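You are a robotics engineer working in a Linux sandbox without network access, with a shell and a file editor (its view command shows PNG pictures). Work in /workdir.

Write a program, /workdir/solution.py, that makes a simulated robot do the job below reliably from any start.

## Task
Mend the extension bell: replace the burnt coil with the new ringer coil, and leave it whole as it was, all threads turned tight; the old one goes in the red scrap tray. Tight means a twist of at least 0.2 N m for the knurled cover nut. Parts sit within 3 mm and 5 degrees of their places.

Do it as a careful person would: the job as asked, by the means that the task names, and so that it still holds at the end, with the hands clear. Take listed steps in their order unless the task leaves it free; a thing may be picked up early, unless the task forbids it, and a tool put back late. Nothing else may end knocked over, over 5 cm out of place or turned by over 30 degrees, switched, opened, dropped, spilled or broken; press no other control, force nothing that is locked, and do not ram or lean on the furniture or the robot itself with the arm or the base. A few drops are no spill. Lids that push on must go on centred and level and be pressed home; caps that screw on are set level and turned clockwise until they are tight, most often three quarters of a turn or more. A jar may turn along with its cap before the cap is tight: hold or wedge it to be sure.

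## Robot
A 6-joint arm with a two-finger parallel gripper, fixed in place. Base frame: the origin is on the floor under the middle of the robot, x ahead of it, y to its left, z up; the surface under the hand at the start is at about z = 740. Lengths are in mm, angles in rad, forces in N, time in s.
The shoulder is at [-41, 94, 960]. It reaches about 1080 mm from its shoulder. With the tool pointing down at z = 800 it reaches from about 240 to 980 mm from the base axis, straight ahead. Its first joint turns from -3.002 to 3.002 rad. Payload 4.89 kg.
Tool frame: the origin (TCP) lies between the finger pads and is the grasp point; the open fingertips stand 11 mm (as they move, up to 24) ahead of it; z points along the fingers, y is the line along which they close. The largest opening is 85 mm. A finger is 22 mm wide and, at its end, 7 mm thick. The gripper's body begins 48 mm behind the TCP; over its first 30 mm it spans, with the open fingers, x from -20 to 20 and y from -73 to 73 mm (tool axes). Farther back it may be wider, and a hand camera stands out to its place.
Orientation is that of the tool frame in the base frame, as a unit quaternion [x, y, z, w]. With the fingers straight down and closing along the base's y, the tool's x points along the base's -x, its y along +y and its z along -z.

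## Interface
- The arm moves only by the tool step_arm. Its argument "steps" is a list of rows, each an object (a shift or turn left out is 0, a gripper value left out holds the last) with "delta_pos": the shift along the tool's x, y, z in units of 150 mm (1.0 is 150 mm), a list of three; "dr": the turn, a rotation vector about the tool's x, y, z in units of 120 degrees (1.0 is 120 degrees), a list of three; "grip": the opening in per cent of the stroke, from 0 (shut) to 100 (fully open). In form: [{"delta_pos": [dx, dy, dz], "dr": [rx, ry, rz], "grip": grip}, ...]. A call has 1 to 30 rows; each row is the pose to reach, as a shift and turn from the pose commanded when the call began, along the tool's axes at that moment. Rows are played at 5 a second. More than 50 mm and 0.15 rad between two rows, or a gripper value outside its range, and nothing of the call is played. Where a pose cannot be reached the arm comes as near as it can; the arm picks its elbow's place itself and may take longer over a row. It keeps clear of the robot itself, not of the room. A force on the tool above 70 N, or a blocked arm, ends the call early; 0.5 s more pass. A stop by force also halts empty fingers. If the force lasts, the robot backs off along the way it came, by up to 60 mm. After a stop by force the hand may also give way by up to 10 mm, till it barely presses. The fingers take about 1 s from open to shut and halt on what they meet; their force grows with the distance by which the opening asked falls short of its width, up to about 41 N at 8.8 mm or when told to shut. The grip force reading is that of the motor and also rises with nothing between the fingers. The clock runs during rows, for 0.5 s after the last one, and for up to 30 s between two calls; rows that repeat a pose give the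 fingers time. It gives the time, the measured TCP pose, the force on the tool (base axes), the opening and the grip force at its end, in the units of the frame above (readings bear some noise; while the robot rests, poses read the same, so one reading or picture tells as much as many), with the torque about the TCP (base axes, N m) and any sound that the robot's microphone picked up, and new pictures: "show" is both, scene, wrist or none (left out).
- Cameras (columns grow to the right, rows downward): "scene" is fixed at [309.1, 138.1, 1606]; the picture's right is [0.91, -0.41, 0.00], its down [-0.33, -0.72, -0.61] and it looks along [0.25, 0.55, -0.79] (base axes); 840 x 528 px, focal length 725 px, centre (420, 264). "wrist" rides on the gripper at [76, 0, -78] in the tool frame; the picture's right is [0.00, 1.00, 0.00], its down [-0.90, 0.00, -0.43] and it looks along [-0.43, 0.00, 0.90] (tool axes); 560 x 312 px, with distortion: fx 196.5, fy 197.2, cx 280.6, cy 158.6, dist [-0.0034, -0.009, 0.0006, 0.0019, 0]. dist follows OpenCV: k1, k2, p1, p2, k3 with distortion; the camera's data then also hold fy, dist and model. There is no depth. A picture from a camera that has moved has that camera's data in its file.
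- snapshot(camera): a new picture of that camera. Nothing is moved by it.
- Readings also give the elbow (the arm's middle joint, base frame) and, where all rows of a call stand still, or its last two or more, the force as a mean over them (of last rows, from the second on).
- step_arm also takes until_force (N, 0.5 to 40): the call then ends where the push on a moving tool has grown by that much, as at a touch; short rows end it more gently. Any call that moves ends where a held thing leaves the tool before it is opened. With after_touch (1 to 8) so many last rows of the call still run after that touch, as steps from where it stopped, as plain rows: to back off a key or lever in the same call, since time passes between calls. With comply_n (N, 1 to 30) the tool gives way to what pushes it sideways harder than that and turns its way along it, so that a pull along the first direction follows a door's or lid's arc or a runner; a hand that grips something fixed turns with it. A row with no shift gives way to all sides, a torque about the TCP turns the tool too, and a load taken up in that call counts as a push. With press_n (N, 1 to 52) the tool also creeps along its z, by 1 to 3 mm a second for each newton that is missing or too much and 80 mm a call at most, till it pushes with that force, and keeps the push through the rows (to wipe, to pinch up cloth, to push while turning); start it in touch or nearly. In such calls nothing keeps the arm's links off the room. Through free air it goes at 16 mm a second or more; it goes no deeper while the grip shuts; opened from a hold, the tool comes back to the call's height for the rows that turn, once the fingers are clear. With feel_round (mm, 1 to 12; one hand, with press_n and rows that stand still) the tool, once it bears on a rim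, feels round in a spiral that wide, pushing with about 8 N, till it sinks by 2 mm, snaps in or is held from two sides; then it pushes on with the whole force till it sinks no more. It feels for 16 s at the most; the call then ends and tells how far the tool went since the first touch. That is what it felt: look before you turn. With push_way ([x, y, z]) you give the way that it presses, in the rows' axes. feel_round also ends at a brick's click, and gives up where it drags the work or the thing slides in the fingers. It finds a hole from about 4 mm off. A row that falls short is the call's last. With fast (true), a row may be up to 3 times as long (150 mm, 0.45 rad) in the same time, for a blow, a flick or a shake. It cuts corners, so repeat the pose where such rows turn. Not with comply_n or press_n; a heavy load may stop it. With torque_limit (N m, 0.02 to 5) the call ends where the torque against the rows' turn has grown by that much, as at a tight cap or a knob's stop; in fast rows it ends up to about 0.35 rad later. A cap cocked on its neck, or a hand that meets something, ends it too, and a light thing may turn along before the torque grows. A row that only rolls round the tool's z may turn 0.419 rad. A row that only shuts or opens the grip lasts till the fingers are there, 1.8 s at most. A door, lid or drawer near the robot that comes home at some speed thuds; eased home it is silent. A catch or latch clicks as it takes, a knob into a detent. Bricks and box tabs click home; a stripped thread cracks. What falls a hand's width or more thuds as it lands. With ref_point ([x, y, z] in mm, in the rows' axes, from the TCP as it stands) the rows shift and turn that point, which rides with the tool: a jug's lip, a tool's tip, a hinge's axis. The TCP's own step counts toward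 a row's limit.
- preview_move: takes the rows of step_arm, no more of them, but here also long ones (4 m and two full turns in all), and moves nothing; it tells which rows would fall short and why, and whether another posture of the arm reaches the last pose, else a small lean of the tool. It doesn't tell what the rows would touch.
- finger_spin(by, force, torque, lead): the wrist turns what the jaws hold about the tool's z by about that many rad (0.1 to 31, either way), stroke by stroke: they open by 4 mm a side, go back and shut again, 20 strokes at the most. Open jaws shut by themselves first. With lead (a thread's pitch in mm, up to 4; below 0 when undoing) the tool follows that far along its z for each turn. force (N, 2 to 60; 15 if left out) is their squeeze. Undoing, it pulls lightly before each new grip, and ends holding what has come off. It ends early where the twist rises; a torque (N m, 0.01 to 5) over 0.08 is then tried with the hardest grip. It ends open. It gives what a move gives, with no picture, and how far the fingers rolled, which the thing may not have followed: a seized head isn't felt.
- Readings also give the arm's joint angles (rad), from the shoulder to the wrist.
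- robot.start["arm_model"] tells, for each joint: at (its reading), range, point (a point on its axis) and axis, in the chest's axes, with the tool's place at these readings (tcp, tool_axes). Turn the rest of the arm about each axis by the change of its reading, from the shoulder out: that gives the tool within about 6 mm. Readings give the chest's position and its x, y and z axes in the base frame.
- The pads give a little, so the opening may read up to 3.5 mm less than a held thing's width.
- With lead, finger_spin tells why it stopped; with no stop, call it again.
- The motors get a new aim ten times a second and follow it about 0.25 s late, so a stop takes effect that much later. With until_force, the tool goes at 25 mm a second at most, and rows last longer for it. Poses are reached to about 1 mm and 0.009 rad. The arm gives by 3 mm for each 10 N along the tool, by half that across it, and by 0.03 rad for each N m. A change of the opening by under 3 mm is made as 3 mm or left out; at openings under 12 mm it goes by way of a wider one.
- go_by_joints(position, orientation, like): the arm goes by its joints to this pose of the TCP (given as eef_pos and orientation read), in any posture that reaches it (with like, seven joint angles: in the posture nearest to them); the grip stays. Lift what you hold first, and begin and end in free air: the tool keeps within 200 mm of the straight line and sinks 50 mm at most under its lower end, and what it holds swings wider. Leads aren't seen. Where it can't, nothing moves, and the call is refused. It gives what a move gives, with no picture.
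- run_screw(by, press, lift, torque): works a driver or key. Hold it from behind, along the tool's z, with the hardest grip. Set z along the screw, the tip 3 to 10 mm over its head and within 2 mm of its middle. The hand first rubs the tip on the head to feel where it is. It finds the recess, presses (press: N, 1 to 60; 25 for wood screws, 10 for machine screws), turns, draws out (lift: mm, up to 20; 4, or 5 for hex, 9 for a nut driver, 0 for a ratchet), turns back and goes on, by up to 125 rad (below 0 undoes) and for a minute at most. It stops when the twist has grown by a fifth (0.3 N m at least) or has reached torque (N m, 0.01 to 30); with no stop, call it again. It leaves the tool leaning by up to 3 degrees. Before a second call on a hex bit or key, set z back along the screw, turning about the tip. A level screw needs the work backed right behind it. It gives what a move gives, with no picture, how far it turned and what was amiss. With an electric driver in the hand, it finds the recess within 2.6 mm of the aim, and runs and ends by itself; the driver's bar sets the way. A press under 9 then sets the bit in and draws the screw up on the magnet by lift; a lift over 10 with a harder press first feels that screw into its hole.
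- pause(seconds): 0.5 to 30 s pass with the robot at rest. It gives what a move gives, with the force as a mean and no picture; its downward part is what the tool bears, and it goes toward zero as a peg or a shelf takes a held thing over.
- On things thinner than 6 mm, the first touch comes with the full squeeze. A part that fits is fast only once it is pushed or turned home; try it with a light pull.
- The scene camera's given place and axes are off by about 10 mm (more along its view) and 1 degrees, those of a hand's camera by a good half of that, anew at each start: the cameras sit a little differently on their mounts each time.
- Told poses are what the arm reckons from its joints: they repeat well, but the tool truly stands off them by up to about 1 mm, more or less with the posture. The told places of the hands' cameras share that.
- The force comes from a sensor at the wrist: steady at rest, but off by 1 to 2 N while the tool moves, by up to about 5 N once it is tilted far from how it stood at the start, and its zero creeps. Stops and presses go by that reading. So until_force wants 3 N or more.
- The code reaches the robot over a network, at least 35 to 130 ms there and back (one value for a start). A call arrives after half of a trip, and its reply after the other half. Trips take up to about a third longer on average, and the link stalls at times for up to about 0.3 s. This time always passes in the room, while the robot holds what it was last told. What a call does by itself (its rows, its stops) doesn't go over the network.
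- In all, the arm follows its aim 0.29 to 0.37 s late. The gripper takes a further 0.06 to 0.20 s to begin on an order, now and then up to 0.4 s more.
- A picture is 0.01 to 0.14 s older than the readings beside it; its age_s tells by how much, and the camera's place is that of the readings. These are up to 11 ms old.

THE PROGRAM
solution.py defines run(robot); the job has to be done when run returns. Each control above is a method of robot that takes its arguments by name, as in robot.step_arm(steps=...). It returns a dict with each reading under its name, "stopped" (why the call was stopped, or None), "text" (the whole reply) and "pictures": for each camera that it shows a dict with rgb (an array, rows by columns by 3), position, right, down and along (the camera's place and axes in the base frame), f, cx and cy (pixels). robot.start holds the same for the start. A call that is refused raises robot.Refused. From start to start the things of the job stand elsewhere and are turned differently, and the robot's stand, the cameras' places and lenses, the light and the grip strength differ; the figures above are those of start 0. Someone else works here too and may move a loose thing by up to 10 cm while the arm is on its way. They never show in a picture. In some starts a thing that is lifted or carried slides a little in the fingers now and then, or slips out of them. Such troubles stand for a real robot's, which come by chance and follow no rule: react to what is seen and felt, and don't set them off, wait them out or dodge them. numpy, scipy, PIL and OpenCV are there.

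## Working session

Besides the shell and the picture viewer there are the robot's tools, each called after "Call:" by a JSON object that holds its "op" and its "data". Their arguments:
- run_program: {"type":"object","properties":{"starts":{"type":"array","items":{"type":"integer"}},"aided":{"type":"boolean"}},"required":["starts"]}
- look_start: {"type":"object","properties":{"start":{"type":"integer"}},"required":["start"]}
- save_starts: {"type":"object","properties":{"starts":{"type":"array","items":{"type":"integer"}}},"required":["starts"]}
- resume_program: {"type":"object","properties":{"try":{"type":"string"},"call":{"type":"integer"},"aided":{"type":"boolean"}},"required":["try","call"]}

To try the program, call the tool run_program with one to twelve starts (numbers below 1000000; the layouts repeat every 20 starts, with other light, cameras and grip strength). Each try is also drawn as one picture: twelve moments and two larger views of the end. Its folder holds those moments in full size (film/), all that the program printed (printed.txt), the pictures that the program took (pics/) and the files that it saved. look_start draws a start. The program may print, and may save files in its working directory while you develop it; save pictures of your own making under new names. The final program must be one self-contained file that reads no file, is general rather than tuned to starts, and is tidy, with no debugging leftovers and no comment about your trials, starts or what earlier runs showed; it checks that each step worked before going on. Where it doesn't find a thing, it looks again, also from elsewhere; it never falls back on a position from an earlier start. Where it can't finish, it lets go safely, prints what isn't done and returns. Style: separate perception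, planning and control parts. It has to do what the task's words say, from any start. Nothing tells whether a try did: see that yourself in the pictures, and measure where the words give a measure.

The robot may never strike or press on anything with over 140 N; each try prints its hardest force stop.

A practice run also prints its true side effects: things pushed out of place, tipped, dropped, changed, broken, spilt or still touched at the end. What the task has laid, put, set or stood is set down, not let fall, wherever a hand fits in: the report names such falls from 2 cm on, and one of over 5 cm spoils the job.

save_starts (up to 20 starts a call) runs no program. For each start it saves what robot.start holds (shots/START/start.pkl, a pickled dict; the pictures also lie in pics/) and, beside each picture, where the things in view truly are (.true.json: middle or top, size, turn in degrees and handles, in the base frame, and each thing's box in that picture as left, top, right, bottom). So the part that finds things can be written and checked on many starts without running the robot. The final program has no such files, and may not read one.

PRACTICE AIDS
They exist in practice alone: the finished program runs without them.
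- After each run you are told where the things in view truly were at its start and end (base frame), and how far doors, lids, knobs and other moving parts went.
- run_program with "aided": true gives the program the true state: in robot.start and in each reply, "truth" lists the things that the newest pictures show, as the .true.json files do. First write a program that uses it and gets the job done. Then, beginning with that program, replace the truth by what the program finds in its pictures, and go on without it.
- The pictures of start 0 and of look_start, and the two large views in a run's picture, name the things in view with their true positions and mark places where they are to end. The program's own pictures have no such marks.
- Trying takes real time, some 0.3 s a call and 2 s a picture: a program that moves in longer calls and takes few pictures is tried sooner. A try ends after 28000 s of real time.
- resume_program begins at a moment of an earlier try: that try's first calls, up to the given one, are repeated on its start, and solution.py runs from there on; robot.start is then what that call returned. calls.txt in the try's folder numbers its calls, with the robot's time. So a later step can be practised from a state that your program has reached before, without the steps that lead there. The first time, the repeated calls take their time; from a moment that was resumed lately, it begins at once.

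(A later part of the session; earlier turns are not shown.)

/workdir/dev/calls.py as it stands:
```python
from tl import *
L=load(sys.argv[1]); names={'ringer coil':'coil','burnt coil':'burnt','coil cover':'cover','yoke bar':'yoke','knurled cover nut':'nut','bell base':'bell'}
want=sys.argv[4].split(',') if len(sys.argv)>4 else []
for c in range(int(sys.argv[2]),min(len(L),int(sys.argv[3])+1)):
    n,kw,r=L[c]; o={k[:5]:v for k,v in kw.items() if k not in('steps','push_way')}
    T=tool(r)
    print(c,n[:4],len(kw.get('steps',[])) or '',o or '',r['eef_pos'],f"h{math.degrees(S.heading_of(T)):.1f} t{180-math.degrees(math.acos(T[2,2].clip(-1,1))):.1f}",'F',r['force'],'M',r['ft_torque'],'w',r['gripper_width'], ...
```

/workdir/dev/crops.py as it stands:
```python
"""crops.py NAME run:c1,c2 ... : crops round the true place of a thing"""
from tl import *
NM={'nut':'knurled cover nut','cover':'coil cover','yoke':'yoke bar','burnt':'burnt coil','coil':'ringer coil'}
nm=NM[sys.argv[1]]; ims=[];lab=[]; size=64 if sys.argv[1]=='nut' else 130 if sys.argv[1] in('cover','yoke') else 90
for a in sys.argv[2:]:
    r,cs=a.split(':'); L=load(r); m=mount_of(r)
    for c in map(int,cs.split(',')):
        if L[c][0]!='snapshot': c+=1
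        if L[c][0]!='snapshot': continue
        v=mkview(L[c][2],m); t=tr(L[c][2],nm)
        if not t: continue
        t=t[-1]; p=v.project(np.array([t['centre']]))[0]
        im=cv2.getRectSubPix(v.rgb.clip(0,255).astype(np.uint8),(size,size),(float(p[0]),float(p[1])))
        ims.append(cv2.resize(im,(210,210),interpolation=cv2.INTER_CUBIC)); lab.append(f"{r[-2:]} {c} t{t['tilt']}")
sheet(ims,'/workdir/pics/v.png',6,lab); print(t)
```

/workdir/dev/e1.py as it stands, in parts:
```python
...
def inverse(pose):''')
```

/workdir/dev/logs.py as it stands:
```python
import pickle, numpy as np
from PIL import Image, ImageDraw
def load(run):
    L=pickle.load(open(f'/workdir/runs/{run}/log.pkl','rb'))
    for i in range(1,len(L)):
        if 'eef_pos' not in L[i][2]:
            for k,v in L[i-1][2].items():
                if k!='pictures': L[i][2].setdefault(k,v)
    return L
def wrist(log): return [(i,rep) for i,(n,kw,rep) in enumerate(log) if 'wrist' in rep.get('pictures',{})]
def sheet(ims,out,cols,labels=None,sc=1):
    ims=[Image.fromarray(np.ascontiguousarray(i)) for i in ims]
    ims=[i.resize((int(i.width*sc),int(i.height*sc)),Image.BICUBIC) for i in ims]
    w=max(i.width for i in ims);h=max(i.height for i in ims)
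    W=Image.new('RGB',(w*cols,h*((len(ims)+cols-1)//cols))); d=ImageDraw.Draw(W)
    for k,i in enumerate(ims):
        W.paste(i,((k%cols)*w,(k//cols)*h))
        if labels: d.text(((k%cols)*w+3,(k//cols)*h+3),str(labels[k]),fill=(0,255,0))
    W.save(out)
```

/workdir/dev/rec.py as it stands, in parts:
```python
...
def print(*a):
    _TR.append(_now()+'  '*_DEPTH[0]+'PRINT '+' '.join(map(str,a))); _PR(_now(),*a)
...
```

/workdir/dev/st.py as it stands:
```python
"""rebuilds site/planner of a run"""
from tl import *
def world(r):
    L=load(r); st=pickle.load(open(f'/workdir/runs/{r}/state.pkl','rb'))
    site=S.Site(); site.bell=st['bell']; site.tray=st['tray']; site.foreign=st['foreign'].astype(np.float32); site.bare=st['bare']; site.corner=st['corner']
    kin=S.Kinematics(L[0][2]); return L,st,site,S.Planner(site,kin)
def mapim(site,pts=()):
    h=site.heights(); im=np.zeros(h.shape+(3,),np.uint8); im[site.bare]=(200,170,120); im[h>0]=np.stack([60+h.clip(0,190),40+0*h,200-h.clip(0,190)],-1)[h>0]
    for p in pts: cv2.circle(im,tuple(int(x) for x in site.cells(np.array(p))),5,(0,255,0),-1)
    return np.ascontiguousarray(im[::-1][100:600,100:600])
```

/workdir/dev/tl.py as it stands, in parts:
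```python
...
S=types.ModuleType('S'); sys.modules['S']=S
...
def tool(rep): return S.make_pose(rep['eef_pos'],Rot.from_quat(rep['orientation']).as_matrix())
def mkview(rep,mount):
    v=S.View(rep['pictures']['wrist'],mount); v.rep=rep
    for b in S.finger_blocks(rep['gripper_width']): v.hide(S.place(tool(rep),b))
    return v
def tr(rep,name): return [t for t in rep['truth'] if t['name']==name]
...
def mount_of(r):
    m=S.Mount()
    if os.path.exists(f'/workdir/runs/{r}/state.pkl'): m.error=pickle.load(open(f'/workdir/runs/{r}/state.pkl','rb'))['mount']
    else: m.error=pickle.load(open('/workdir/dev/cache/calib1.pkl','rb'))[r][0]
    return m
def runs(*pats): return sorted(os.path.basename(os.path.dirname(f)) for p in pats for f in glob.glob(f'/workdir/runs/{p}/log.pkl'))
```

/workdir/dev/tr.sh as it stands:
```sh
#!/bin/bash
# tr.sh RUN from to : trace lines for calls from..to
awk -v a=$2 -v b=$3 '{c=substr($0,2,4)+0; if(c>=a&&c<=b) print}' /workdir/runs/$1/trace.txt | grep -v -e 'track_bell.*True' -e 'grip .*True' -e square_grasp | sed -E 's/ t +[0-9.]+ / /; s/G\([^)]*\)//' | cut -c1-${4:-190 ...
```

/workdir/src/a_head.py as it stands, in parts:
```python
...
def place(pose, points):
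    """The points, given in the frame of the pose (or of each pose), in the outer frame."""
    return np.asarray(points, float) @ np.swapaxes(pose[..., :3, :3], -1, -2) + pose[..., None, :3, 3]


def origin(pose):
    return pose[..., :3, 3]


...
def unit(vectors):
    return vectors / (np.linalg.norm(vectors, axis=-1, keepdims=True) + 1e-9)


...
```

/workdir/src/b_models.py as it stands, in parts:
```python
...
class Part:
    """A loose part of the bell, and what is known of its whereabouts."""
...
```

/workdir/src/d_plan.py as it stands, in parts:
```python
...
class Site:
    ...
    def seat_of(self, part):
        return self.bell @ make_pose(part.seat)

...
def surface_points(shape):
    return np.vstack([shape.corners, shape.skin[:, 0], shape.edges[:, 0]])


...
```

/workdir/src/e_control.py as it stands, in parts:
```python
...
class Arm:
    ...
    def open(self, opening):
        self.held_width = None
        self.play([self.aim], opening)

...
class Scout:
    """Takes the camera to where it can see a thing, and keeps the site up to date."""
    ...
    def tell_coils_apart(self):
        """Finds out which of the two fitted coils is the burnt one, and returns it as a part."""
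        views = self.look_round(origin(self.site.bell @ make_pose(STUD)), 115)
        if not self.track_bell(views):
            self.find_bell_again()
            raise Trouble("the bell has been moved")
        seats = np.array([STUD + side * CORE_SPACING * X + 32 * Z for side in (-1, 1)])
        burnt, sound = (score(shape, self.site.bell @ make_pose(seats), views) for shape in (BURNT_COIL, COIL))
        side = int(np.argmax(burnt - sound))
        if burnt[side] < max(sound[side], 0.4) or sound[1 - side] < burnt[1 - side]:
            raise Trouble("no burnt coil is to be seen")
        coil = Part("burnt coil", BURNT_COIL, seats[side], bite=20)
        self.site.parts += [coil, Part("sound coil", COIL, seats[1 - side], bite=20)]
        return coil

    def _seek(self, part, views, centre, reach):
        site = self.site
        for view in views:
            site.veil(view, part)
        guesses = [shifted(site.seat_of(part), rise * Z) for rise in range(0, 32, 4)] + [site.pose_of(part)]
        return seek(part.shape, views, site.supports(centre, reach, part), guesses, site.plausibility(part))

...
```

```bash
cd /workdir/dev; cat > story.py <<'E'
"""story.py RUN [from [to]]: drops, searches and troubles with the truth"""
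from tl import *
import re
NM={'cover nut':'knurled cover nut','coil cover':'coil cover','yoke bar':'yoke bar','burnt coil':'burnt coil','new coil':'ringer coil'}
def truth(L,c,name,bell=None):
    for k in range(c,min(c+12,len(L))):
        if L[k][0]!='snapshot': continue
        t=[x for x in L[k][2].get('truth',[]) if x['name']==NM[name]]
        if t: return ' | '.join(f"{[int(v) for v in x['centre']]} y{x['yaw']:.0f} t{x['tilt']}"+(f" b{S.place(S.inverse(bell),[x['centre']])[0].round().astype(int).tolist()}" if bell is not None else '') for x in t)
    return '?'
if __name__=='__main__':
  for r in runs(sys.argv[1]):
    L=load(r); st=pickle.load(open(f'/workdir/runs/{r}/state.pkl','rb')); a=int(sys.argv[2]) if len(sys.argv)>2 else 0; b=int(sys.argv[3]) if len(sys.argv)>3 else 9999
    ev=[(c,0,f'DROP {n} -> '+truth(L,c,n,st['bell'])) for n,c in st['drops']]
    for i,l in enumerate(open(f'/workdir/runs/{r}/trace.txt')):
        m=re.match(r'c *(\d+) t *[\d.]+ +(.*)',l)
        if not m: continue
        c,s=int(m[1]),m[2]
        if s.startswith('_look_closely'):
            n=[k for k in NM if k in s][0]; ev.append((c,i,'  seen '+(s.split('->')[1].strip() if '->' in s else 'None '+re.search('<.*?>',s)[0])+' true '+truth(L,c+4,n)))
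        elif s.startswith('PRINT') and 'slipped' not in s: ev.append((c,i,'  '+s[6:90]))
        elif s.startswith('regrasp') and '->' in s: ev.append((c,i,'  regrasp '+s.split('->')[1][:70]))
    print('==',r); last=None
    for c,_,s in sorted(ev):
        if a<=c<=b and s!=last: print(c,s)
        last=s
E
python story.py '015_start[1235]' | cut -c1-170
```

```text
== 015_start1
96 DROP cover nut -> [388, 577, 748] y174 t0 b[-11, -103, 8]
103   seen <387.3 577.8 748.0 h-21.9 t0.0> true [388, 577, 748] y174 t0
201 DROP coil cover -> [434, 532, 777] y-125 t0 b[0, -39, 37]
207   seen <432.8 533.0 777.9 h-124.9 t0.1> true [434, 532, 777] y-125 t0
302   The nut is tight at 0.45 N m.
302   The bell is mended.
== 015_start2
97 DROP cover nut -> [348, 533, 748] y100 t0 b[-23, -140, 8]
103   seen <348.2 532.0 748.0 h1.2 t0.0> true [348, 533, 748] y100 t0
159 DROP burnt coil -> [616, 366, 760] y-81 t0 b[147, 126, 20]
165   seen <616.6 365.3 760.0 h-163.9 t0.0> true [616, 366, 760] y-81 t0
180 DROP new coil -> [447, 539, 772] y-89 t0 b[-28, -41, 32] | [482, 484, 770] y-160 t173 b[28, -7, 30]
186   seen <482.4 483.4 770.6 h-179.5 t6.2> true [447, 539, 772] y-89 t0 | [482, 484, 770] y-160 t173
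192   Trouble: there is no way to take the new coil where it lies.
198   seen <482.2 483.5 770.8 h139.9 t6.6> true [447, 539, 772] y-89 t0 | [482, 484, 770] y-160 t173
204   regrasp  (G(w28 o35 c1.48 <-5.8 -0.0 16.9 h55.0 t156.0> up[ 0.41  0.   -0.91])
211   Trouble: the fingers met something on their way to the new coil.
217   seen <482.4 483.4 770.7 h-177.0 t6.1> true [447, 539, 772] y-89 t0 | [482, 484, 770] y-160 t173
223   regrasp  (G(w28 o35 c2.17 <-5.6 -0.0 18.3 h9.1 t145.0> up[ 0.57 -0.   -0.82]),
226   Trouble: the new coil is not where it was.
233   seen <482.5 483.6 770.7 h-164.6 t6.1> true [447, 539, 772] y-89 t0 | [482, 484, 770] y-160 t173
239   Trouble: there is no way to take the new coil where it lies.
245   seen <482.1 483.5 770.7 h179.2 t7.1> true [447, 539, 772] y-89 t0 | [482, 484, 770] y-160 t173
251   regrasp  (G(w28 o35 c2.42 <2.7 0.0 25.4 h-169.5 t135.0> up[ 0.71 -0.   -0.71])
259   Trouble: the fingers met something on their way to the new coil.
265   seen <490.5 480.8 774.0 h-94.6 t29.6> true [447, 539, 772] y-89 t0 | [482, 484, 770] y-160 t173
271   Trouble: there is no way to take the new coil where it lies.
277   seen <482.4 483.6 770.7 h-167.4 t6.0> true [447, 539, 772] y-89 t0 | [482, 484, 770] y-160 t173
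283   Trouble: there is no way to take the new coil where it lies.
283   Stopped: a step failed time after time. Not done: fit the new coil, fit the yoke, fi
== 015_start3
97 DROP cover nut -> [635, 559, 748] y-136 t0 b[-7, -96, 8]
103   seen <635.6 558.9 748.0 h6.1 t0.0> true [635, 559, 748] y-136 t0
132 DROP coil cover -> [646, 488, 772] y-78 t20 b[64, -100, 32]
138   seen <646.5 487.7 771.5 h-77.9 t20.3> true [646, 488, 772] y-78 t20
188   regrasp  (G(w28 o44 c0.04 <0.2 0.0 19.3 h-141.9 t168.0> up[-0.21  0.   -0.98])
254 DROP cover nut -> [620, 566, 748] y-120 t180 b[-17, -109, 8]
261   seen <620.4 565.5 748.0 h155.6 t180.0> true [620, 566, 748] y-120 t180
267   regrasp  (G(w26 o42 c0.37 <5.2 -0.0 19.7 h71.3 t35.0> up[-0.57 -0.   -0.82]),<
277   Trouble: the cover nut does not bear where it should.
281   regrasp  (G(w26 o42 c0.37 <-0.0 0.0 17.5 h103.2 t125.0> up[-0.57  0.   -0.82])
283   Trouble: the cover nut is not where it was.
289   seen <689.3 566.9 816.7 h9.5 t93.3> true [553, 534, 753] y-138 t90
295   regrasp  (G(w26 o42 c0.62 <0.0 0.0 18.4 h-87.3 t135.0> up[-0.71  0.   -0.71]),
298   Trouble: the cover nut is not where it was.
304   seen <864.2 419.2 750.4 h80.4 t78.1> true [553, 534, 753] y-138 t90
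310   Trouble: there is no way to take the cover nut where it lies.
316   seen <932.5 569.2 758.4 h172.6 t130.9> true [553, 534, 753] y-138 t90
322   Trouble: there is no way to take the cover nut where it lies.
328   seen <692.9 558.8 810.0 h101.8 t0.0> true [553, 534, 753] y-138 t90
338   Trouble: the fingers missed the cover nut.
344   seen <865.7 442.0 749.2 h69.8 t82.5> true [553, 534, 753] y-138 t90
350   Trouble: there is no way to take the cover nut where it lies.
350   Stopped: a step failed time after time. Not done: screw the nut tight.
== 015_start5
96 DROP cover nut -> [531, 551, 748] y3 t180 b[7, -145, 8]
102   seen <531.3 550.5 748.0 h1.5 t180.0> true [531, 551, 748] y3 t180
108   regrasp  (G(w26 o42 c0.37 <5.2 -0.0 19.7 h-136.9 t35.0> up[-0.57 -0.   -0.82])
118   Trouble: the cover nut does not bear where it should.
122   regrasp  (G(w26 o42 c0.92 <-0.0 -0.0 19.3 h137.6 t145.0> up[ 0.82  0.   -0.57]
125   Trouble: the arm did not get there.
131   seen <623.0 499.0 814.4 h-89.3 t94.0> true [504, 566, 753] y-171 t90
137   regrasp  (G(w26 o42 c0.18 <-0.0 0.0 17.5 h90.6 t114.0> up[-0.41  0.   -0.91]),
144   Trouble: the cover nut has been moved.
150   seen <810.6 672.1 756.1 h-80.0 t87.6> true [504, 566, 753] y-171 t90
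156   Trouble: there is no way to take the cover nut where it lies.
162   seen <812.6 699.9 753.5 h-99.2 t76.8> true [504, 566, 753] y-171 t90
168   Trouble: there is no way to take the cover nut where it lies.
174   seen <960.5 547.1 755.6 h-88.5 t47.4> true [504, 566, 753] y-171 t90
180   Trouble: there is no way to take the cover nut where it lies.
186   seen None <1002.3 486.1 756.2 h172.8 t97.9> true [504, 566, 753] y-171 t90
192   seen <987.1 475.7 753.8 h-99.6 t51.5> true [504, 566, 753] y-171 t90
196   Trouble: there is no way to take the cover nut where it lies.
196   Stopped: a step failed time after time. Not done: take off the nut, take off the cov
```

```bash
cd /workdir/dev; python story.py '015_start[67]' | cut -c1-170; ./tr.sh 015_start5 108 126 190; python calls.py 015_start5 110 125 nut | cut -c1-200
```

```text
== 015_start6
97 DROP cover nut -> [448, 559, 753] y40 t90 b[-10, -98, 13]
103   seen <447.6 558.6 752.9 h41.2 t90.0> true [448, 559, 753] y40 t90
109   regrasp  (G(w26 o42 c0.00 <-0.0 0.0 23.4 h-90.0 t90.0> up[ 0.  0. -1.]),<317.4
120   regrasp  (G(w26 o42 c0.37 <0.0 0.0 17.5 h-93.0 t125.0> up[-0.57  0.   -0.82]),
128   Trouble: the cover nut has been moved.
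135   seen <483.2 508.6 814.8 h109.0 t90.1> true [318, 569, 753] y42 t90
141   regrasp  (G(w26 o42 c0.62 <-0.0 0.0 18.4 h114.8 t135.0> up[-0.71 -0.   -0.71])
149   Trouble: the fingers missed the cover nut.
155   seen <486.8 514.5 814.7 h73.5 t93.4> true [318, 569, 753] y42 t90
161   regrasp  (G(w26 o42 c0.62 <0.0 0.0 18.4 h-89.5 t135.0> up[-0.71  0.   -0.71]),
170   Trouble: the fingers missed the cover nut.
176   seen None <485.8 510.4 824.7 h-96.7 t93.5> true [318, 569, 753] y42 t90
182   seen <484.0 504.4 814.9 h110.3 t90.0> true [318, 569, 753] y42 t90
188   regrasp  (G(w26 o42 c1.92 <-2.9 0.0 23.4 h93.9 t145.0> up[-0.82 -0.   -0.57]),
197   Trouble: the fingers missed the cover nut.
203   seen <317.2 569.3 752.9 h41.0 t90.0> true [318, 569, 753] y42 t90
209   regrasp  (G(w26 o42 c0.37 <0.0 0.0 17.5 h-75.2 t125.0> up[-0.57  0.   -0.82]),
212   Trouble: the cover nut is not where it was.
219   seen None <464.6 515.5 817.3 h-178.9 t92.3> true [318, 569, 753] y42 t90
225   seen None <490.3 519.9 808.3 h138.7 t81.8> true [318, 569, 753] y42 t90
237   seen None <318.5 569.5 753.1 h44.5 t86.5> true [318, 569, 753] y42 t90
243   seen None <485.8 510.9 806.0 h23.9 t96.5> true [318, 569, 753] y42 t90
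255   seen None <176.0 605.7 751.6 h-151.2 t109.5> true [318, 569, 753] y42 t90
261   seen None <178.3 614.2 763.3 h-149.4 t108.9> true [318, 569, 753] y42 t90
273   seen None <123.0 512.0 748.8 h-100.5 t95.8> true [318, 569, 753] y42 t90
279   seen None <122.5 519.4 757.5 h-103.2 t96.9> true [318, 569, 753] y42 t90
291   seen None <328.4 569.2 744.4 h-14.9 t174.2> true [318, 569, 753] y42 t90
297   seen None <107.5 364.0 748.3 h-98.3 t89.7> true [318, 569, 753] y42 t90
309   seen <491.5 506.3 812.1 h128.5 t147.3> true [318, 569, 753] y42 t90
315   regrasp  (G(w26 o42 c0.37 <5.2 0.0 19.7 h-26.8 t35.0> up[-0.57  0.   -0.82]),<
323   Trouble: the cover nut has been moved.
324   Trouble: the arm did not get there.
324   Stopped: a step failed time after time. Not done: take off the nut, take off the cov
== 015_start7
97 DROP cover nut -> [341, 706, 748] y-152 t0 b[13, -116, 8]
103   seen <341.4 705.5 748.0 h5.3 t0.0> true [341, 706, 748] y-152 t0
131 DROP coil cover -> [335, 683, 764] y-100 t0 b[36, -124, 24]
137   seen <335.2 683.3 764.5 h-99.7 t0.0> true [335, 683, 764] y-100 t0
198 DROP new coil -> [413, 751, 772] y-86 t0 b[-27, -41, 32] | [579, 644, 754] y-105 t90 b[91, 117, 14]
204   seen <579.2 643.7 754.2 h-105.6 t90.0> true [413, 751, 772] y-86 t0 | [579, 644, 754] y-105 t90
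210   regrasp  (G(w28 o44 c0.18 <-1.7 0.0 18.3 h-97.1 t66.0> up[-0.41  0.   -0.91]),
220 DROP new coil -> [486, 432, 756] y-60 t180 b[296, 9, 16]
226   seen <485.6 432.5 756.0 h-3.3 t0.0> true [486, 432, 756] y-60 t180
257 DROP yoke bar -> [431, 620, 757] y-143 t74 b[105, -33, 17]
263   seen <431.5 620.5 758.1 h-142.8 t81.2> true [431, 620, 757] y-143 t74
269   regrasp  (G(w80 o85 c2.92 <-0.0 0.0 15.5 h90.0 t145.0> up[ 0.82 -0.   -0.57]),
276   Trouble: the fingers met something on their way to the yoke bar.
283   seen <431.5 621.3 757.6 h-143.5 t72.8> true [431, 620, 757] y-143 t74
289   regrasp  (G(w80 o85 c2.62 <-0.0 0.0 13.2 h-90.0 t135.0> up[-0.71  0.   -0.71])
292   Trouble: the yoke bar is not where it was.
298   seen <431.8 621.1 757.5 h-143.2 t74.6> true [431, 620, 757] y-143 t74
304   regrasp  (G(w80 o85 c2.62 <0.0 -0.0 13.2 h-90.0 t135.0> up[-0.71  0.   -0.71])
306   Trouble: the yoke bar is not where it was.
312   seen <438.7 626.6 759.3 h-143.1 t74.0> true [431, 620, 757] y-143 t74
318   regrasp  (G(w80 o85 c2.62 <-0.0 0.0 13.2 h-90.0 t135.0> up[-0.71 -0.   -0.71])
320   Trouble: the yoke bar is not where it was.
326   seen <439.1 626.2 759.2 h-143.2 t77.6> true [431, 620, 757] y-143 t74
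332   regrasp  (G(w80 o85 c2.62 <-0.0 -0.0 13.2 h-90.0 t135.0> up[-0.71 -0.   -0.71]
334   Trouble: the yoke bar is not where it was.
340   seen <431.2 621.2 758.0 h-143.3 t71.4> true [431, 620, 757] y-143 t74
346   regrasp  (G(w80 o85 c2.62 <0.0 0.0 13.2 h-90.0 t135.0> up[-0.71  0.   -0.71]),
348   Trouble: the yoke bar is not where it was.
354   seen <424.4 615.5 755.7 h-143.1 t82.3> true [431, 620, 757] y-143 t74
360   regrasp  (G(w80 o85 c2.87 <0.0 -0.0 13.9 h-90.0 t125.0> up[-0.57 -0.   -0.82])
362   Trouble: the yoke bar is not where it was.
362   Stopped: a step failed time after time. Not done: fit the yoke, fit the cover, screw
c 108         seek steel25 (v104,v106,v108) -> (<531.2 550.6 748.4 h1.5 t179.2>,0.73) [1.6s]
c 108         settled steel25 <531.2 550.6 748.4 h1.5 t179.2> (v104,v106,v108) 740.00 -> <531.3 550.5 748.0 h1.5 t180.0>
c 108           locate steel25 <531.2 550.6 748.0 h1.5 t180.0> (v104,v106,v108) -> (<531.3 550.5 748.0 h1.5 t180.0>,0.73)
c 108         right_way_up steel25 <531.3 550.5 748.0 h1.5 t180.0> (v104,v106,v108,v98,v100,v102) -> <531.3 550.5 748.0 h1.5 t180.0>
c 108     regrasp  cover nut -> (,<500.6 569.1 763.5 h159.0 t125.0>,[ 0.82 -0.   -0.57]) [1.9s]
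c 108     _grasp  cover nut 
c 109       confirm  cover nut -> <532.0 550.8 748.0 h1.5 t180.0>
c 110         locate steel25 <531.3 550.5 748.0 h1.5 t180.0> (v110) -> (<532.0 550.8 748.0 h1.5 t180.0>,0.67)
c 110         locate steel25 <531.3 550.5 748.0 h1.5 t180.0> (v110) -> (<531.9 551.0 748.0 h1.5 t180.0>,0.67)
c 111       feel  <526.5 546.4 767.1 h-141.0 t145.0> 5 -> False
c 113       locate steel25 <532.0 550.8 748.0 h1.5 t180.0> (v113) -> (<531.2 551.0 748.0 h1.5 t180.0>,0.50)
c 114     _lift 
c 114       feel  <526.3 546.4 774.8 h-140.9 t144.9> 12 -> False
c 115     _set_down  <500.6 569.1 763.5 h159.0 t125.0> !! Trouble the cover nut does not bear where it should
c 116       feel  <500.6 569.1 755.5 h159.0 t125.0> -> True
c 118 PRINT Trouble: the cover nut does not bear where it should.
c 118 recover 
c 118   park 
c 118     _set_down  <505.7 547.4 763.5 h98.8 t125.0> 0.00
c 119       feel  <505.7 547.4 755.5 h98.8 t125.0> -> True
c 120       _release  -> cover nut
c 122 take_off  cover nut !! Trouble the arm did not get there
c 122   take  cover nut !! Trouble the arm did not get there
c 122     regrasp  cover nut -> (,<484.4 565.0 766.6 h-81.7 t145.0>,[-0.57  0.   -0.82])
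c 122     _grasp  cover nut  !! Trouble the arm did not get there
c 125 PRINT Trouble: the arm did not get there.
c 125 recover 
c 125 take_off  cover nut !! Trouble the cover nut has been moved
c 125   take  cover nut !! Trouble the cover nut has been moved
c 125     hunt  cover nut
110 snap  {'camer': 'wrist'} [506.0, 530.0, 804.3] h-140.9 t35.1 F [-1.0, -0.1, 0.1] M [0.05, -0.12, -0.06] w 42.4   [('nut', [531.0, 551.0, 748.0], 3.0, 180)]
111 step 2  [511.2, 534.1, 794.8] h-140.8 t35.0 F [-2.0, 0.2, -0.1] M [0.0, -0.24, -0.13] w 42.4   
112 step 12 {'until': 5} [526.1, 546.3, 767.0] h-140.8 t35.1 F [-1.6, 0.1, -0.3] M [0.04, -0.21, -0.09] w 42.4   
113 snap  {'camer': 'wrist'} [526.1, 546.3, 767.0] h-140.8 t35.1 F [-1.6, 0.1, -0.3] M [0.04, -0.21, -0.09] w 42.4   [('nut', [531.0, 551.0, 748.0], 3.0, 180)]
114 step 1  [526.2, 546.3, 766.8] h-140.8 t35.1 F [-1.7, 0.0, -0.3] M [0.08, -0.24, -0.08] w 25.6   
115 step 3 {'until': 12} [526.1, 546.0, 774.5] h-140.9 t35.0 F [-2.2, 0.2, -1.5] M [0.06, -0.33, -0.15] w 25.6   
116 step 22  [500.6, 569.2, 782.8] h158.4 t53.4 F [-3.6, -2.4, 9.7] M [-0.45, -1.08, -0.44] w 25.6   
117 step 8 {'until': 4.0} [500.4, 569.7, 782.3] h158.2 t53.0 F [-3.4, 0.9, 2.6] M [-0.19, -0.39, -0.1] w 25.6 row 2: the force on the tool changed by  
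118 step 2  [500.6, 569.5, 796.9] h158.4 t53.3 F [-0.2, -0.4, 0.4] M [-0.01, -0.09, -0.06] w 25.6   
119 step 13  [505.3, 547.6, 780.0] h100.0 t54.2 F [-2.0, -0.5, 0.2] M [-0.02, -0.16, -0.24] w 25.6   
120 step 8 {'until': 4.0} [507.0, 547.4, 762.8] h99.6 t54.5 F [-2.3, -0.5, 1.8] M [-0.06, -0.18, -0.29] w 25.6 row 8: the force on the tool changed by  
121 step 1  [506.9, 547.4, 762.8] h99.6 t54.5 F [-1.9, -0.6, 0.5] M [0.02, -0.14, -0.23] w 41.5   
122 step 3  [511.3, 511.8, 788.5] h99.6 t54.5 F [-1.2, -0.7, 0.1] M [0.06, -0.08, -0.16] w 41.5   
123 step 2  [511.2, 511.9, 812.3] h99.6 t54.5 F [-2.3, -0.2, -0.4] M [0.08, -0.17, -0.28] w 41.5   
124 step 30  [499.7, 593.4, 796.7] h-127.3 t29.9 F [0.5, -0.2, 0.0] M [0.03, 0.06, -0.04] w 41.5   
125 step 10  [496.2, 613.3, 790.0] h-89.0 t52.0 F [0.7, 0.0, -0.6] M [-0.06, 0.07, -0.11] w 41.5   
```

```bash
cd /workdir/dev; python crops.py nut 015_start6:99,101,103,105,107,109,111,114,123,126,131,133,135,199,201,203,205,207,209,212 015_start3:283,285,287,289 >/dev/null; ./tr.sh 015_start6 120 129 150 | grep locate;  ./tr.sh 015_start6 209 212 150 | grep locate; python calls.py 015_start6 322 326 | cut -c1-200; python - <<'E'
from tl import *
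L=load('015_start5'); print(L[125][2]['text'][:600]); print(L[124][2]['joint angles'],L[116][2]['joint angles'])
E
```

```text
c 123         locate steel25 <317.4 569.0 752.9 h41.6 t90.0> (v123) -> (<318.6 568.4 752.9 h40.9 t90.0>,0.41)
c 123         locate steel25 <317.4 569.0 752.9 h41.6 t90.0> (v123) -> (<318.6 568.2 752.9 h43.0 t90.0>,0.43)
c 126       locate steel25 <318.6 568.4 752.9 h40.9 t90.0> (v126) -> (<319.4 567.1 752.9 h44.0 t90.0>,0.33)
c 209           locate steel25 <316.1 570.2 752.9 h43.0 t90.0> (v205,v207,v209) -> (<317.2 569.3 752.9 h41.0 t90.0>,0.49)
c 212         locate steel25 <317.2 569.3 752.9 h41.0 t90.0> (v212) -> (<318.2 568.3 752.9 h43.0 t90.0>,0.37)
c 212         locate steel25 <317.2 569.3 752.9 h41.0 t90.0> (v212) -> (<318.2 568.4 752.9 h42.8 t90.0>,0.37)
322 step 1  [492.2, 516.6, 824.5] h108.1 t67.7 F [2.5, 0.4, 0.7] M [0.07, 0.23, -0.27] w 42.0   
323 step 3  [485.4, 557.4, 841.5] h108.1 t67.6 F [1.9, -0.5, 0.6] M [0.11, 0.17, -0.16] w 42.0   
324 step 3  [483.6, 564.7, 844.7] h108.4 t67.4 F [2.1, 0.0, 0.4] M [0.07, 0.17, -0.21] w 42.0   
325 step 2  [483.0, 564.0, 859.6] h108.2 t67.4 F [1.8, -0.3, 0.2] M [0.06, 0.16, -0.16] w 42.0   
326 step 28  [483.6, 565.5, 970.1] h-126.8 t0.1 F [-0.2, -0.2, 0.1] M [0.05, -0.04, 0.0] w 85.3   
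t: 225.6
eef_pos: [496.2, 613.3, 790.0]
orientation: [0.657, -0.613, 0.344, 0.271]
force: [0.7, 0.0, -0.6]
ft_torque: [-0.06, 0.07, -0.11]
gripper_width: 41.5
grasp_force: 0.1
joint angles: [0.951, 1.496, 0.0, 0.038, 0.792, 2.152, -0.457]
elbow: [300.0, 348.9, 992.0]
out of reach, approached as far as the arm can: row 9 (row 9: joint 3 at its end (1 is at the shoulder); short by 5.0 mm and 0.105 rad)
joints allow a turn about the tool's z of: [3.491, -2.618]
chest position: [-0.0, 0.1, 959.9]
chest axes: [[1.0, 0.0, 0.0], [0.0, 1.0, 0.0], [0.0, 0.0, 1.0]]
[0.874, 1.005, 0.0, 0.944, 1.59, 1.955, -0.044] [0.508, 1.035, 0.0, 1.028, 1.351, 0.908, 0.627]
```

View /workdir/pics/v.png

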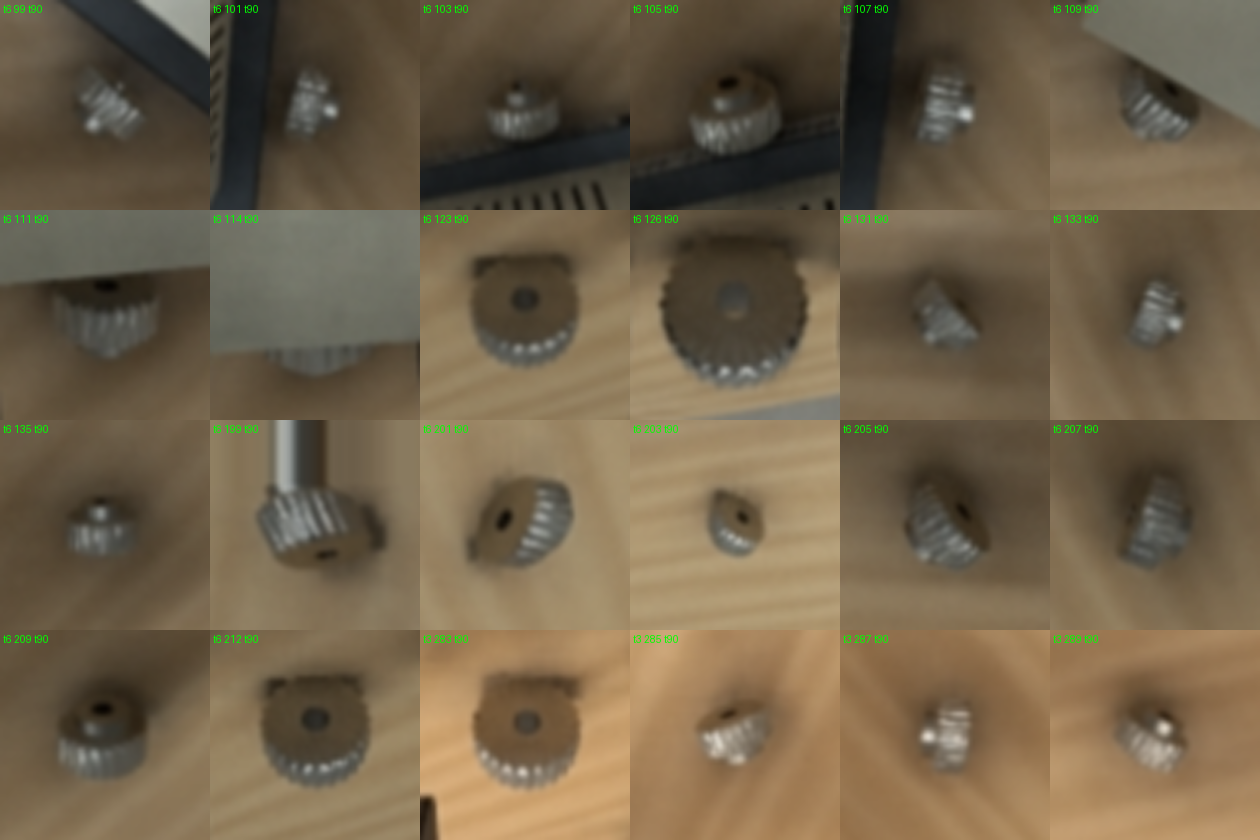

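```bash
cd /workdir/dev; python - <<'E'
from st import *
L,st,site,P=world('015_start5')
for c in (116,117):
    T=tool(L[c][2]); F=np.array(L[c][2]['force'])-L[118][2]['force']; M=np.array(L[c][2]['ft_torque'])-L[118][2]['ft_torque']
    r=np.cross(F,M)/(F@F)*1000
    for t in (-20,-10,0,10):
        p=S.origin(T)+r+t*S.unit(F); print(c,p.round(),'tool',S.place(S.inverse(T),[p])[0].round(),'bell',S.place(S.inverse(site.bell),[p])[0].round())
pts=S.place(site.seat_of(site.cover),S.surface_points(S.COVER)); q=S.place(S.inverse(T),pts); d=np.hypot(q[:,0],q[:,1]); i=np.argsort(d)[:4]; print(q[i].round(),d[i].round())
print(L[0][2]['arm_model']['point'],L[0][2]['arm_model']['tcp'])
v=L[0][2]['pictures']['scene']
E
ls ../runs/015_start5/film | head -20
```

```text
116 [605. 520. 789.] tool [-64.  -8. -96.] bell [ -6. -66.  49.]
116 [602. 518. 798.] tool [-55. -11. -99.] bell [ -2. -68.  58.]
116 [598. 516. 807.] tool [ -46.  -14. -103.] bell [  1. -69.  67.]
116 [595. 514. 816.] tool [ -37.  -17. -106.] bell [  5. -71.  76.]
117 [552. 532. 843.] tool [ 11. -16. -86.] bell [  12. -117.  103.]
117 [544. 535. 848.] tool [ 20. -16. -82.] bell [  14. -125.  108.]
117 [537. 538. 853.] tool [ 30. -16. -79.] bell [  15. -133.  113.]
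117 [529. 542. 859.] tool [ 39. -16. -75.] bell [  17. -142.  119.]
[[ -54.   -7. -104.]
 [ -54.   -7. -104.]
 [ -55.    5. -106.]
 [ -55.    5. -106.]] [54. 54. 55. 55.]
[[60.0, 0.0, 0.0], [-40.9, 94.2, 0.0], [-40.9, 94.2, 0.0], [66.4, 17.1, 424.7], [330.3, 299.8, 360.3], [237.5, 386.5, 360.3], [305.8, 459.5, 260.3]] [305.9, 459.4, 118.3]
00_0s.png
01_18s.png
02_40s.png
03_65s.png
04_88s.png
05_110s.png
06_131s.png
07_163s.png
08_216s.png
09_272s.png
10_324s.png
11_398s.png
```

```bash
cd /workdir; python - <<'E'
import cv2,glob
fs=sorted(glob.glob('runs/015_start5/film/*'));print(len(fs))
a=cv2.imread('runs/015_start5/film.png'); cv2.imwrite('pics/v.png',a[:600])
E
```

```text
12
```

View /workdir/pics/v.png

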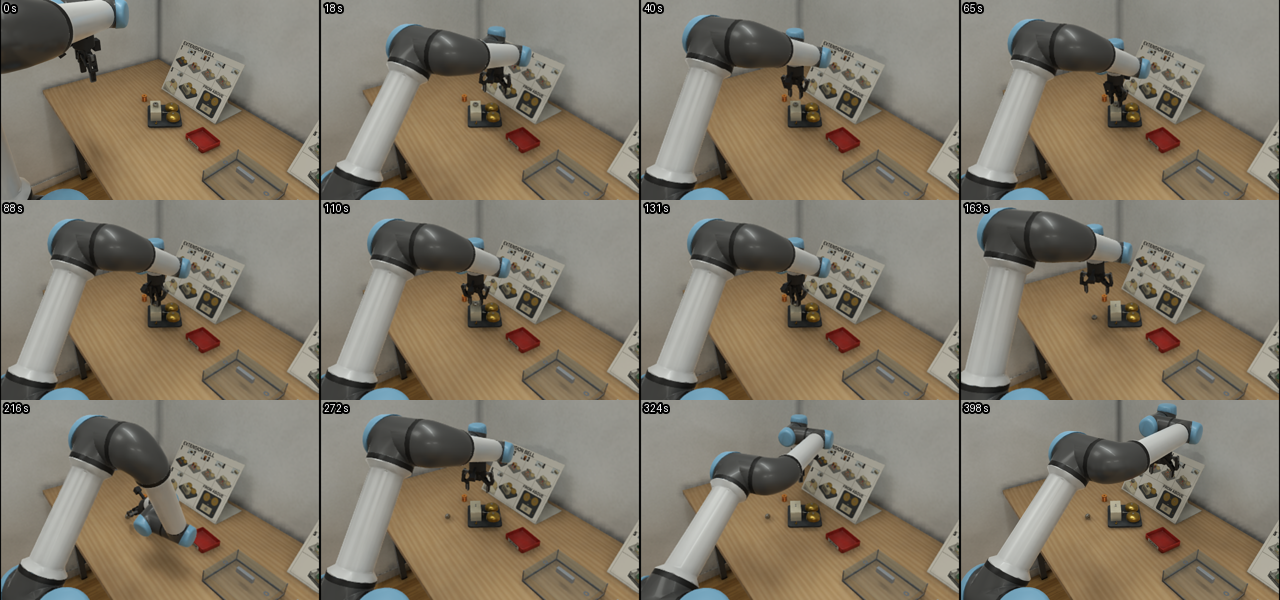

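```bash
cd /workdir/dev; cat > bench.py <<'E'
"""bench.py NAME 'RUNPATTERN' [-v]: replays stored searches; error, score, and the best score away from the truth"""
from st import *
from story import NM
from multiprocessing import Pool
SH={'new coil':S.COIL,'sound coil':S.COIL,'burnt coil':S.BURNT_COIL}
def setup(r,k,W):
    L,st,site,P=W; s=st['seeks'][k]; site.bell=s['bell']; site.tray=s['tray']; site.parts=[site.nut,site.cover,site.yoke]
    for n,seat,pose,lost,doubted in s['parts']:
        p=next((p for p in site.parts if p.name==n),None)
        if p is None: p=S.Part(n,SH[n],seat,20); site.parts.append(p)
        p.pose,p.lost,p.doubted=pose,lost,()
    part=next(p for p in site.parts if p.name==s['name']); m=mount_of(r)
    vs=[mkview(L[c][2],m) for c in s['views']]
    ts=[t for c in s['views'] for t in tr(L[c][2],NM[s['name']])]
    if s['name']=='new coil':
        sound=[S.origin(site.seat_of(p)) for p in site.parts if p.name=='sound coil']; ts=[t for t in ts if all(np.linalg.norm(x-t['centre'])>4 for x in sound)]
    return s,site,part,vs,(ts[0] if ts else None)
def one(r):
    W=world(r); out=[]; seen=set()
    for k,s in enumerate(W[1].get('seeks',[])):
        if s['name']!=NAME: continue
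        s,site,part,vs,t=setup(r,k,W)
        inside=t is not None and np.abs(np.array(t['centre'])-s['centre'])[:2].max()<s['reach']
        key=(tuple(t['centre']) if inside else tuple(np.round(s['centre'][:2]/40)),s['reach'])
        if key in seen: continue
        seen.add(key); sc=S.Scout(types.SimpleNamespace(arm=None,site=site,planner=W[3])); t0=time.time()
        p,mk=sc._seek(part,vs,s['centre'],s['reach']); dt=time.time()-t0; tilt=math.degrees(math.acos(np.clip(p[2,2],-1,1)))
        if not inside: out.append((r,k,s['reach'],None,None,None,mk,S.place(S.inverse(site.bell),[S.origin(p)])[0],dt)); continue
        e=np.linalg.norm(S.origin(p)-t['centre']); fm,fp=mk,p
        if e<15:
            pl=site.plausibility; site.plausibility=lambda part:(lambda f:lambda P:f(P)*(np.linalg.norm(S.origin(P)-t['centre'],axis=-1)>max(part.shape.size)*0.8))(pl(part))
            fp,fm=sc._seek(part,vs,s['centre'],s['reach']) if s['reach']>50 else (p,0); del site.plausibility
        out.append((r,k,s['reach'],e,(tilt,t['tilt']),mk,fm,S.place(S.inverse(site.bell),[S.origin(fp)])[0],dt))
    return out
if __name__=='__main__':
    NAME={'nut':'cover nut','cover':'coil cover','yoke':'yoke bar','new':'new coil','burnt':'burnt coil'}[sys.argv[1]]
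    cv2.setNumThreads(1)
    with Pool(2) as pool: R=sum(pool.map(one,runs(*sys.argv[2].split()),1),[])
    for r,k,reach,e,tl_,mk,fm,fp,dt in R:
        if e is not None: print(f"{r[1:3]}_{r[9:]} k{k} r{reach} e{e:.1f} t{tl_[0]:.0f}/{tl_[1]} m{mk:.2f}"+(f" false {fm:.2f} {fp.round().astype(int).tolist()}" if fm else ''))
    print('absent:',' '.join(f"{r[9:]}k{k}:{fm:.2f}"+('c' if reach<50 else '')+(str(fp.round().astype(int).tolist()).replace(' ','') if fm>0.45 else '') for r,k,reach,e,tl_,mk,fm,fp,dt in R if e is None))
    print('time',np.round([max(x[-1] for x in R),np.mean([x[-1] for x in R])],1))
E
export OMP_NUM_THREADS=1 OPENBLAS_NUM_THREADS=1; time python bench.py nut '015_*'
```

```text
15_1 k0 r170 e1.1 t3/0 m0.85 false 0.51 [164, -206, 19]
15_1 k1 r25 e1.0 t2/0 m0.80
15_2 k0 r170 e1.2 t4/0 m0.83 false 0.50 [-6, -41, 69]
15_2 k1 r25 e1.4 t4/0 m0.74
15_3 k0 r170 e1.2 t5/0 m0.84 false 0.53 [6, -42, 69]
15_3 k1 r25 e0.9 t4/0 m0.79
15_3 k4 r170 e1.3 t10/180 m0.70 false 0.69 [176, 86, 19]
15_3 k5 r25 e0.7 t180/180 m0.75
15_3 k6 r170 e0.9 t89/90 m0.53 false 0.50 [3, -45, 69]
15_5 k0 r170 e2.2 t1/180 m0.82 false 0.53 [3, -38, 69]
15_5 k1 r25 e0.6 t179/180 m0.73
15_5 k2 r170 e1.3 t85/90 m0.55 false 0.54 [-5, -48, 73]
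15_6 k0 r170 e1.6 t87/90 m0.59 false 0.50 [-6, -38, 71]
15_6 k1 r25 e1.3 t93/90 m0.58
15_6 k2 r170 e179.8 t104/90 m0.55 false 0.55 [-3, -46, 69]
15_6 k11 r25 e2.2 t97/90 m0.50
15_7 k0 r170 e1.8 t4/0 m0.82 false 0.53 [-4, -42, 68]
15_7 k1 r25 e1.1 t2/0 m0.75
absent: 3k7:0.47c[-4,-41,77] 3k9:0.53c[177,99,10] 3k10:0.69[25,208,17] 3k11:0.49c[45,197,18] 3k12:0.58[-24,301,18] 3k13:0.49c[5,-39,70] 3k15:0.57c[183,97,9] 5k3:0.46c[3,-39,74] 5k5:0.58c[-243,28,16] 5k6:0.61[-266,9,12] 5k7:0.59c[-268,15,12] 5k9:0.51c[-217,222,16] 5k10:0.66[-187,289,16] 5k11:0.44c 6k3:0.48c[2,-38,75] 6k9:0.48c[0,-36,71] 6k20:0.58[141,-331,13] 6k21:0.17c 6k25:0.18c 6k31:0.21c
time [3.3 1.7]
real	0m50.461s
user	1m31.063s
sys	0m3.743s
```

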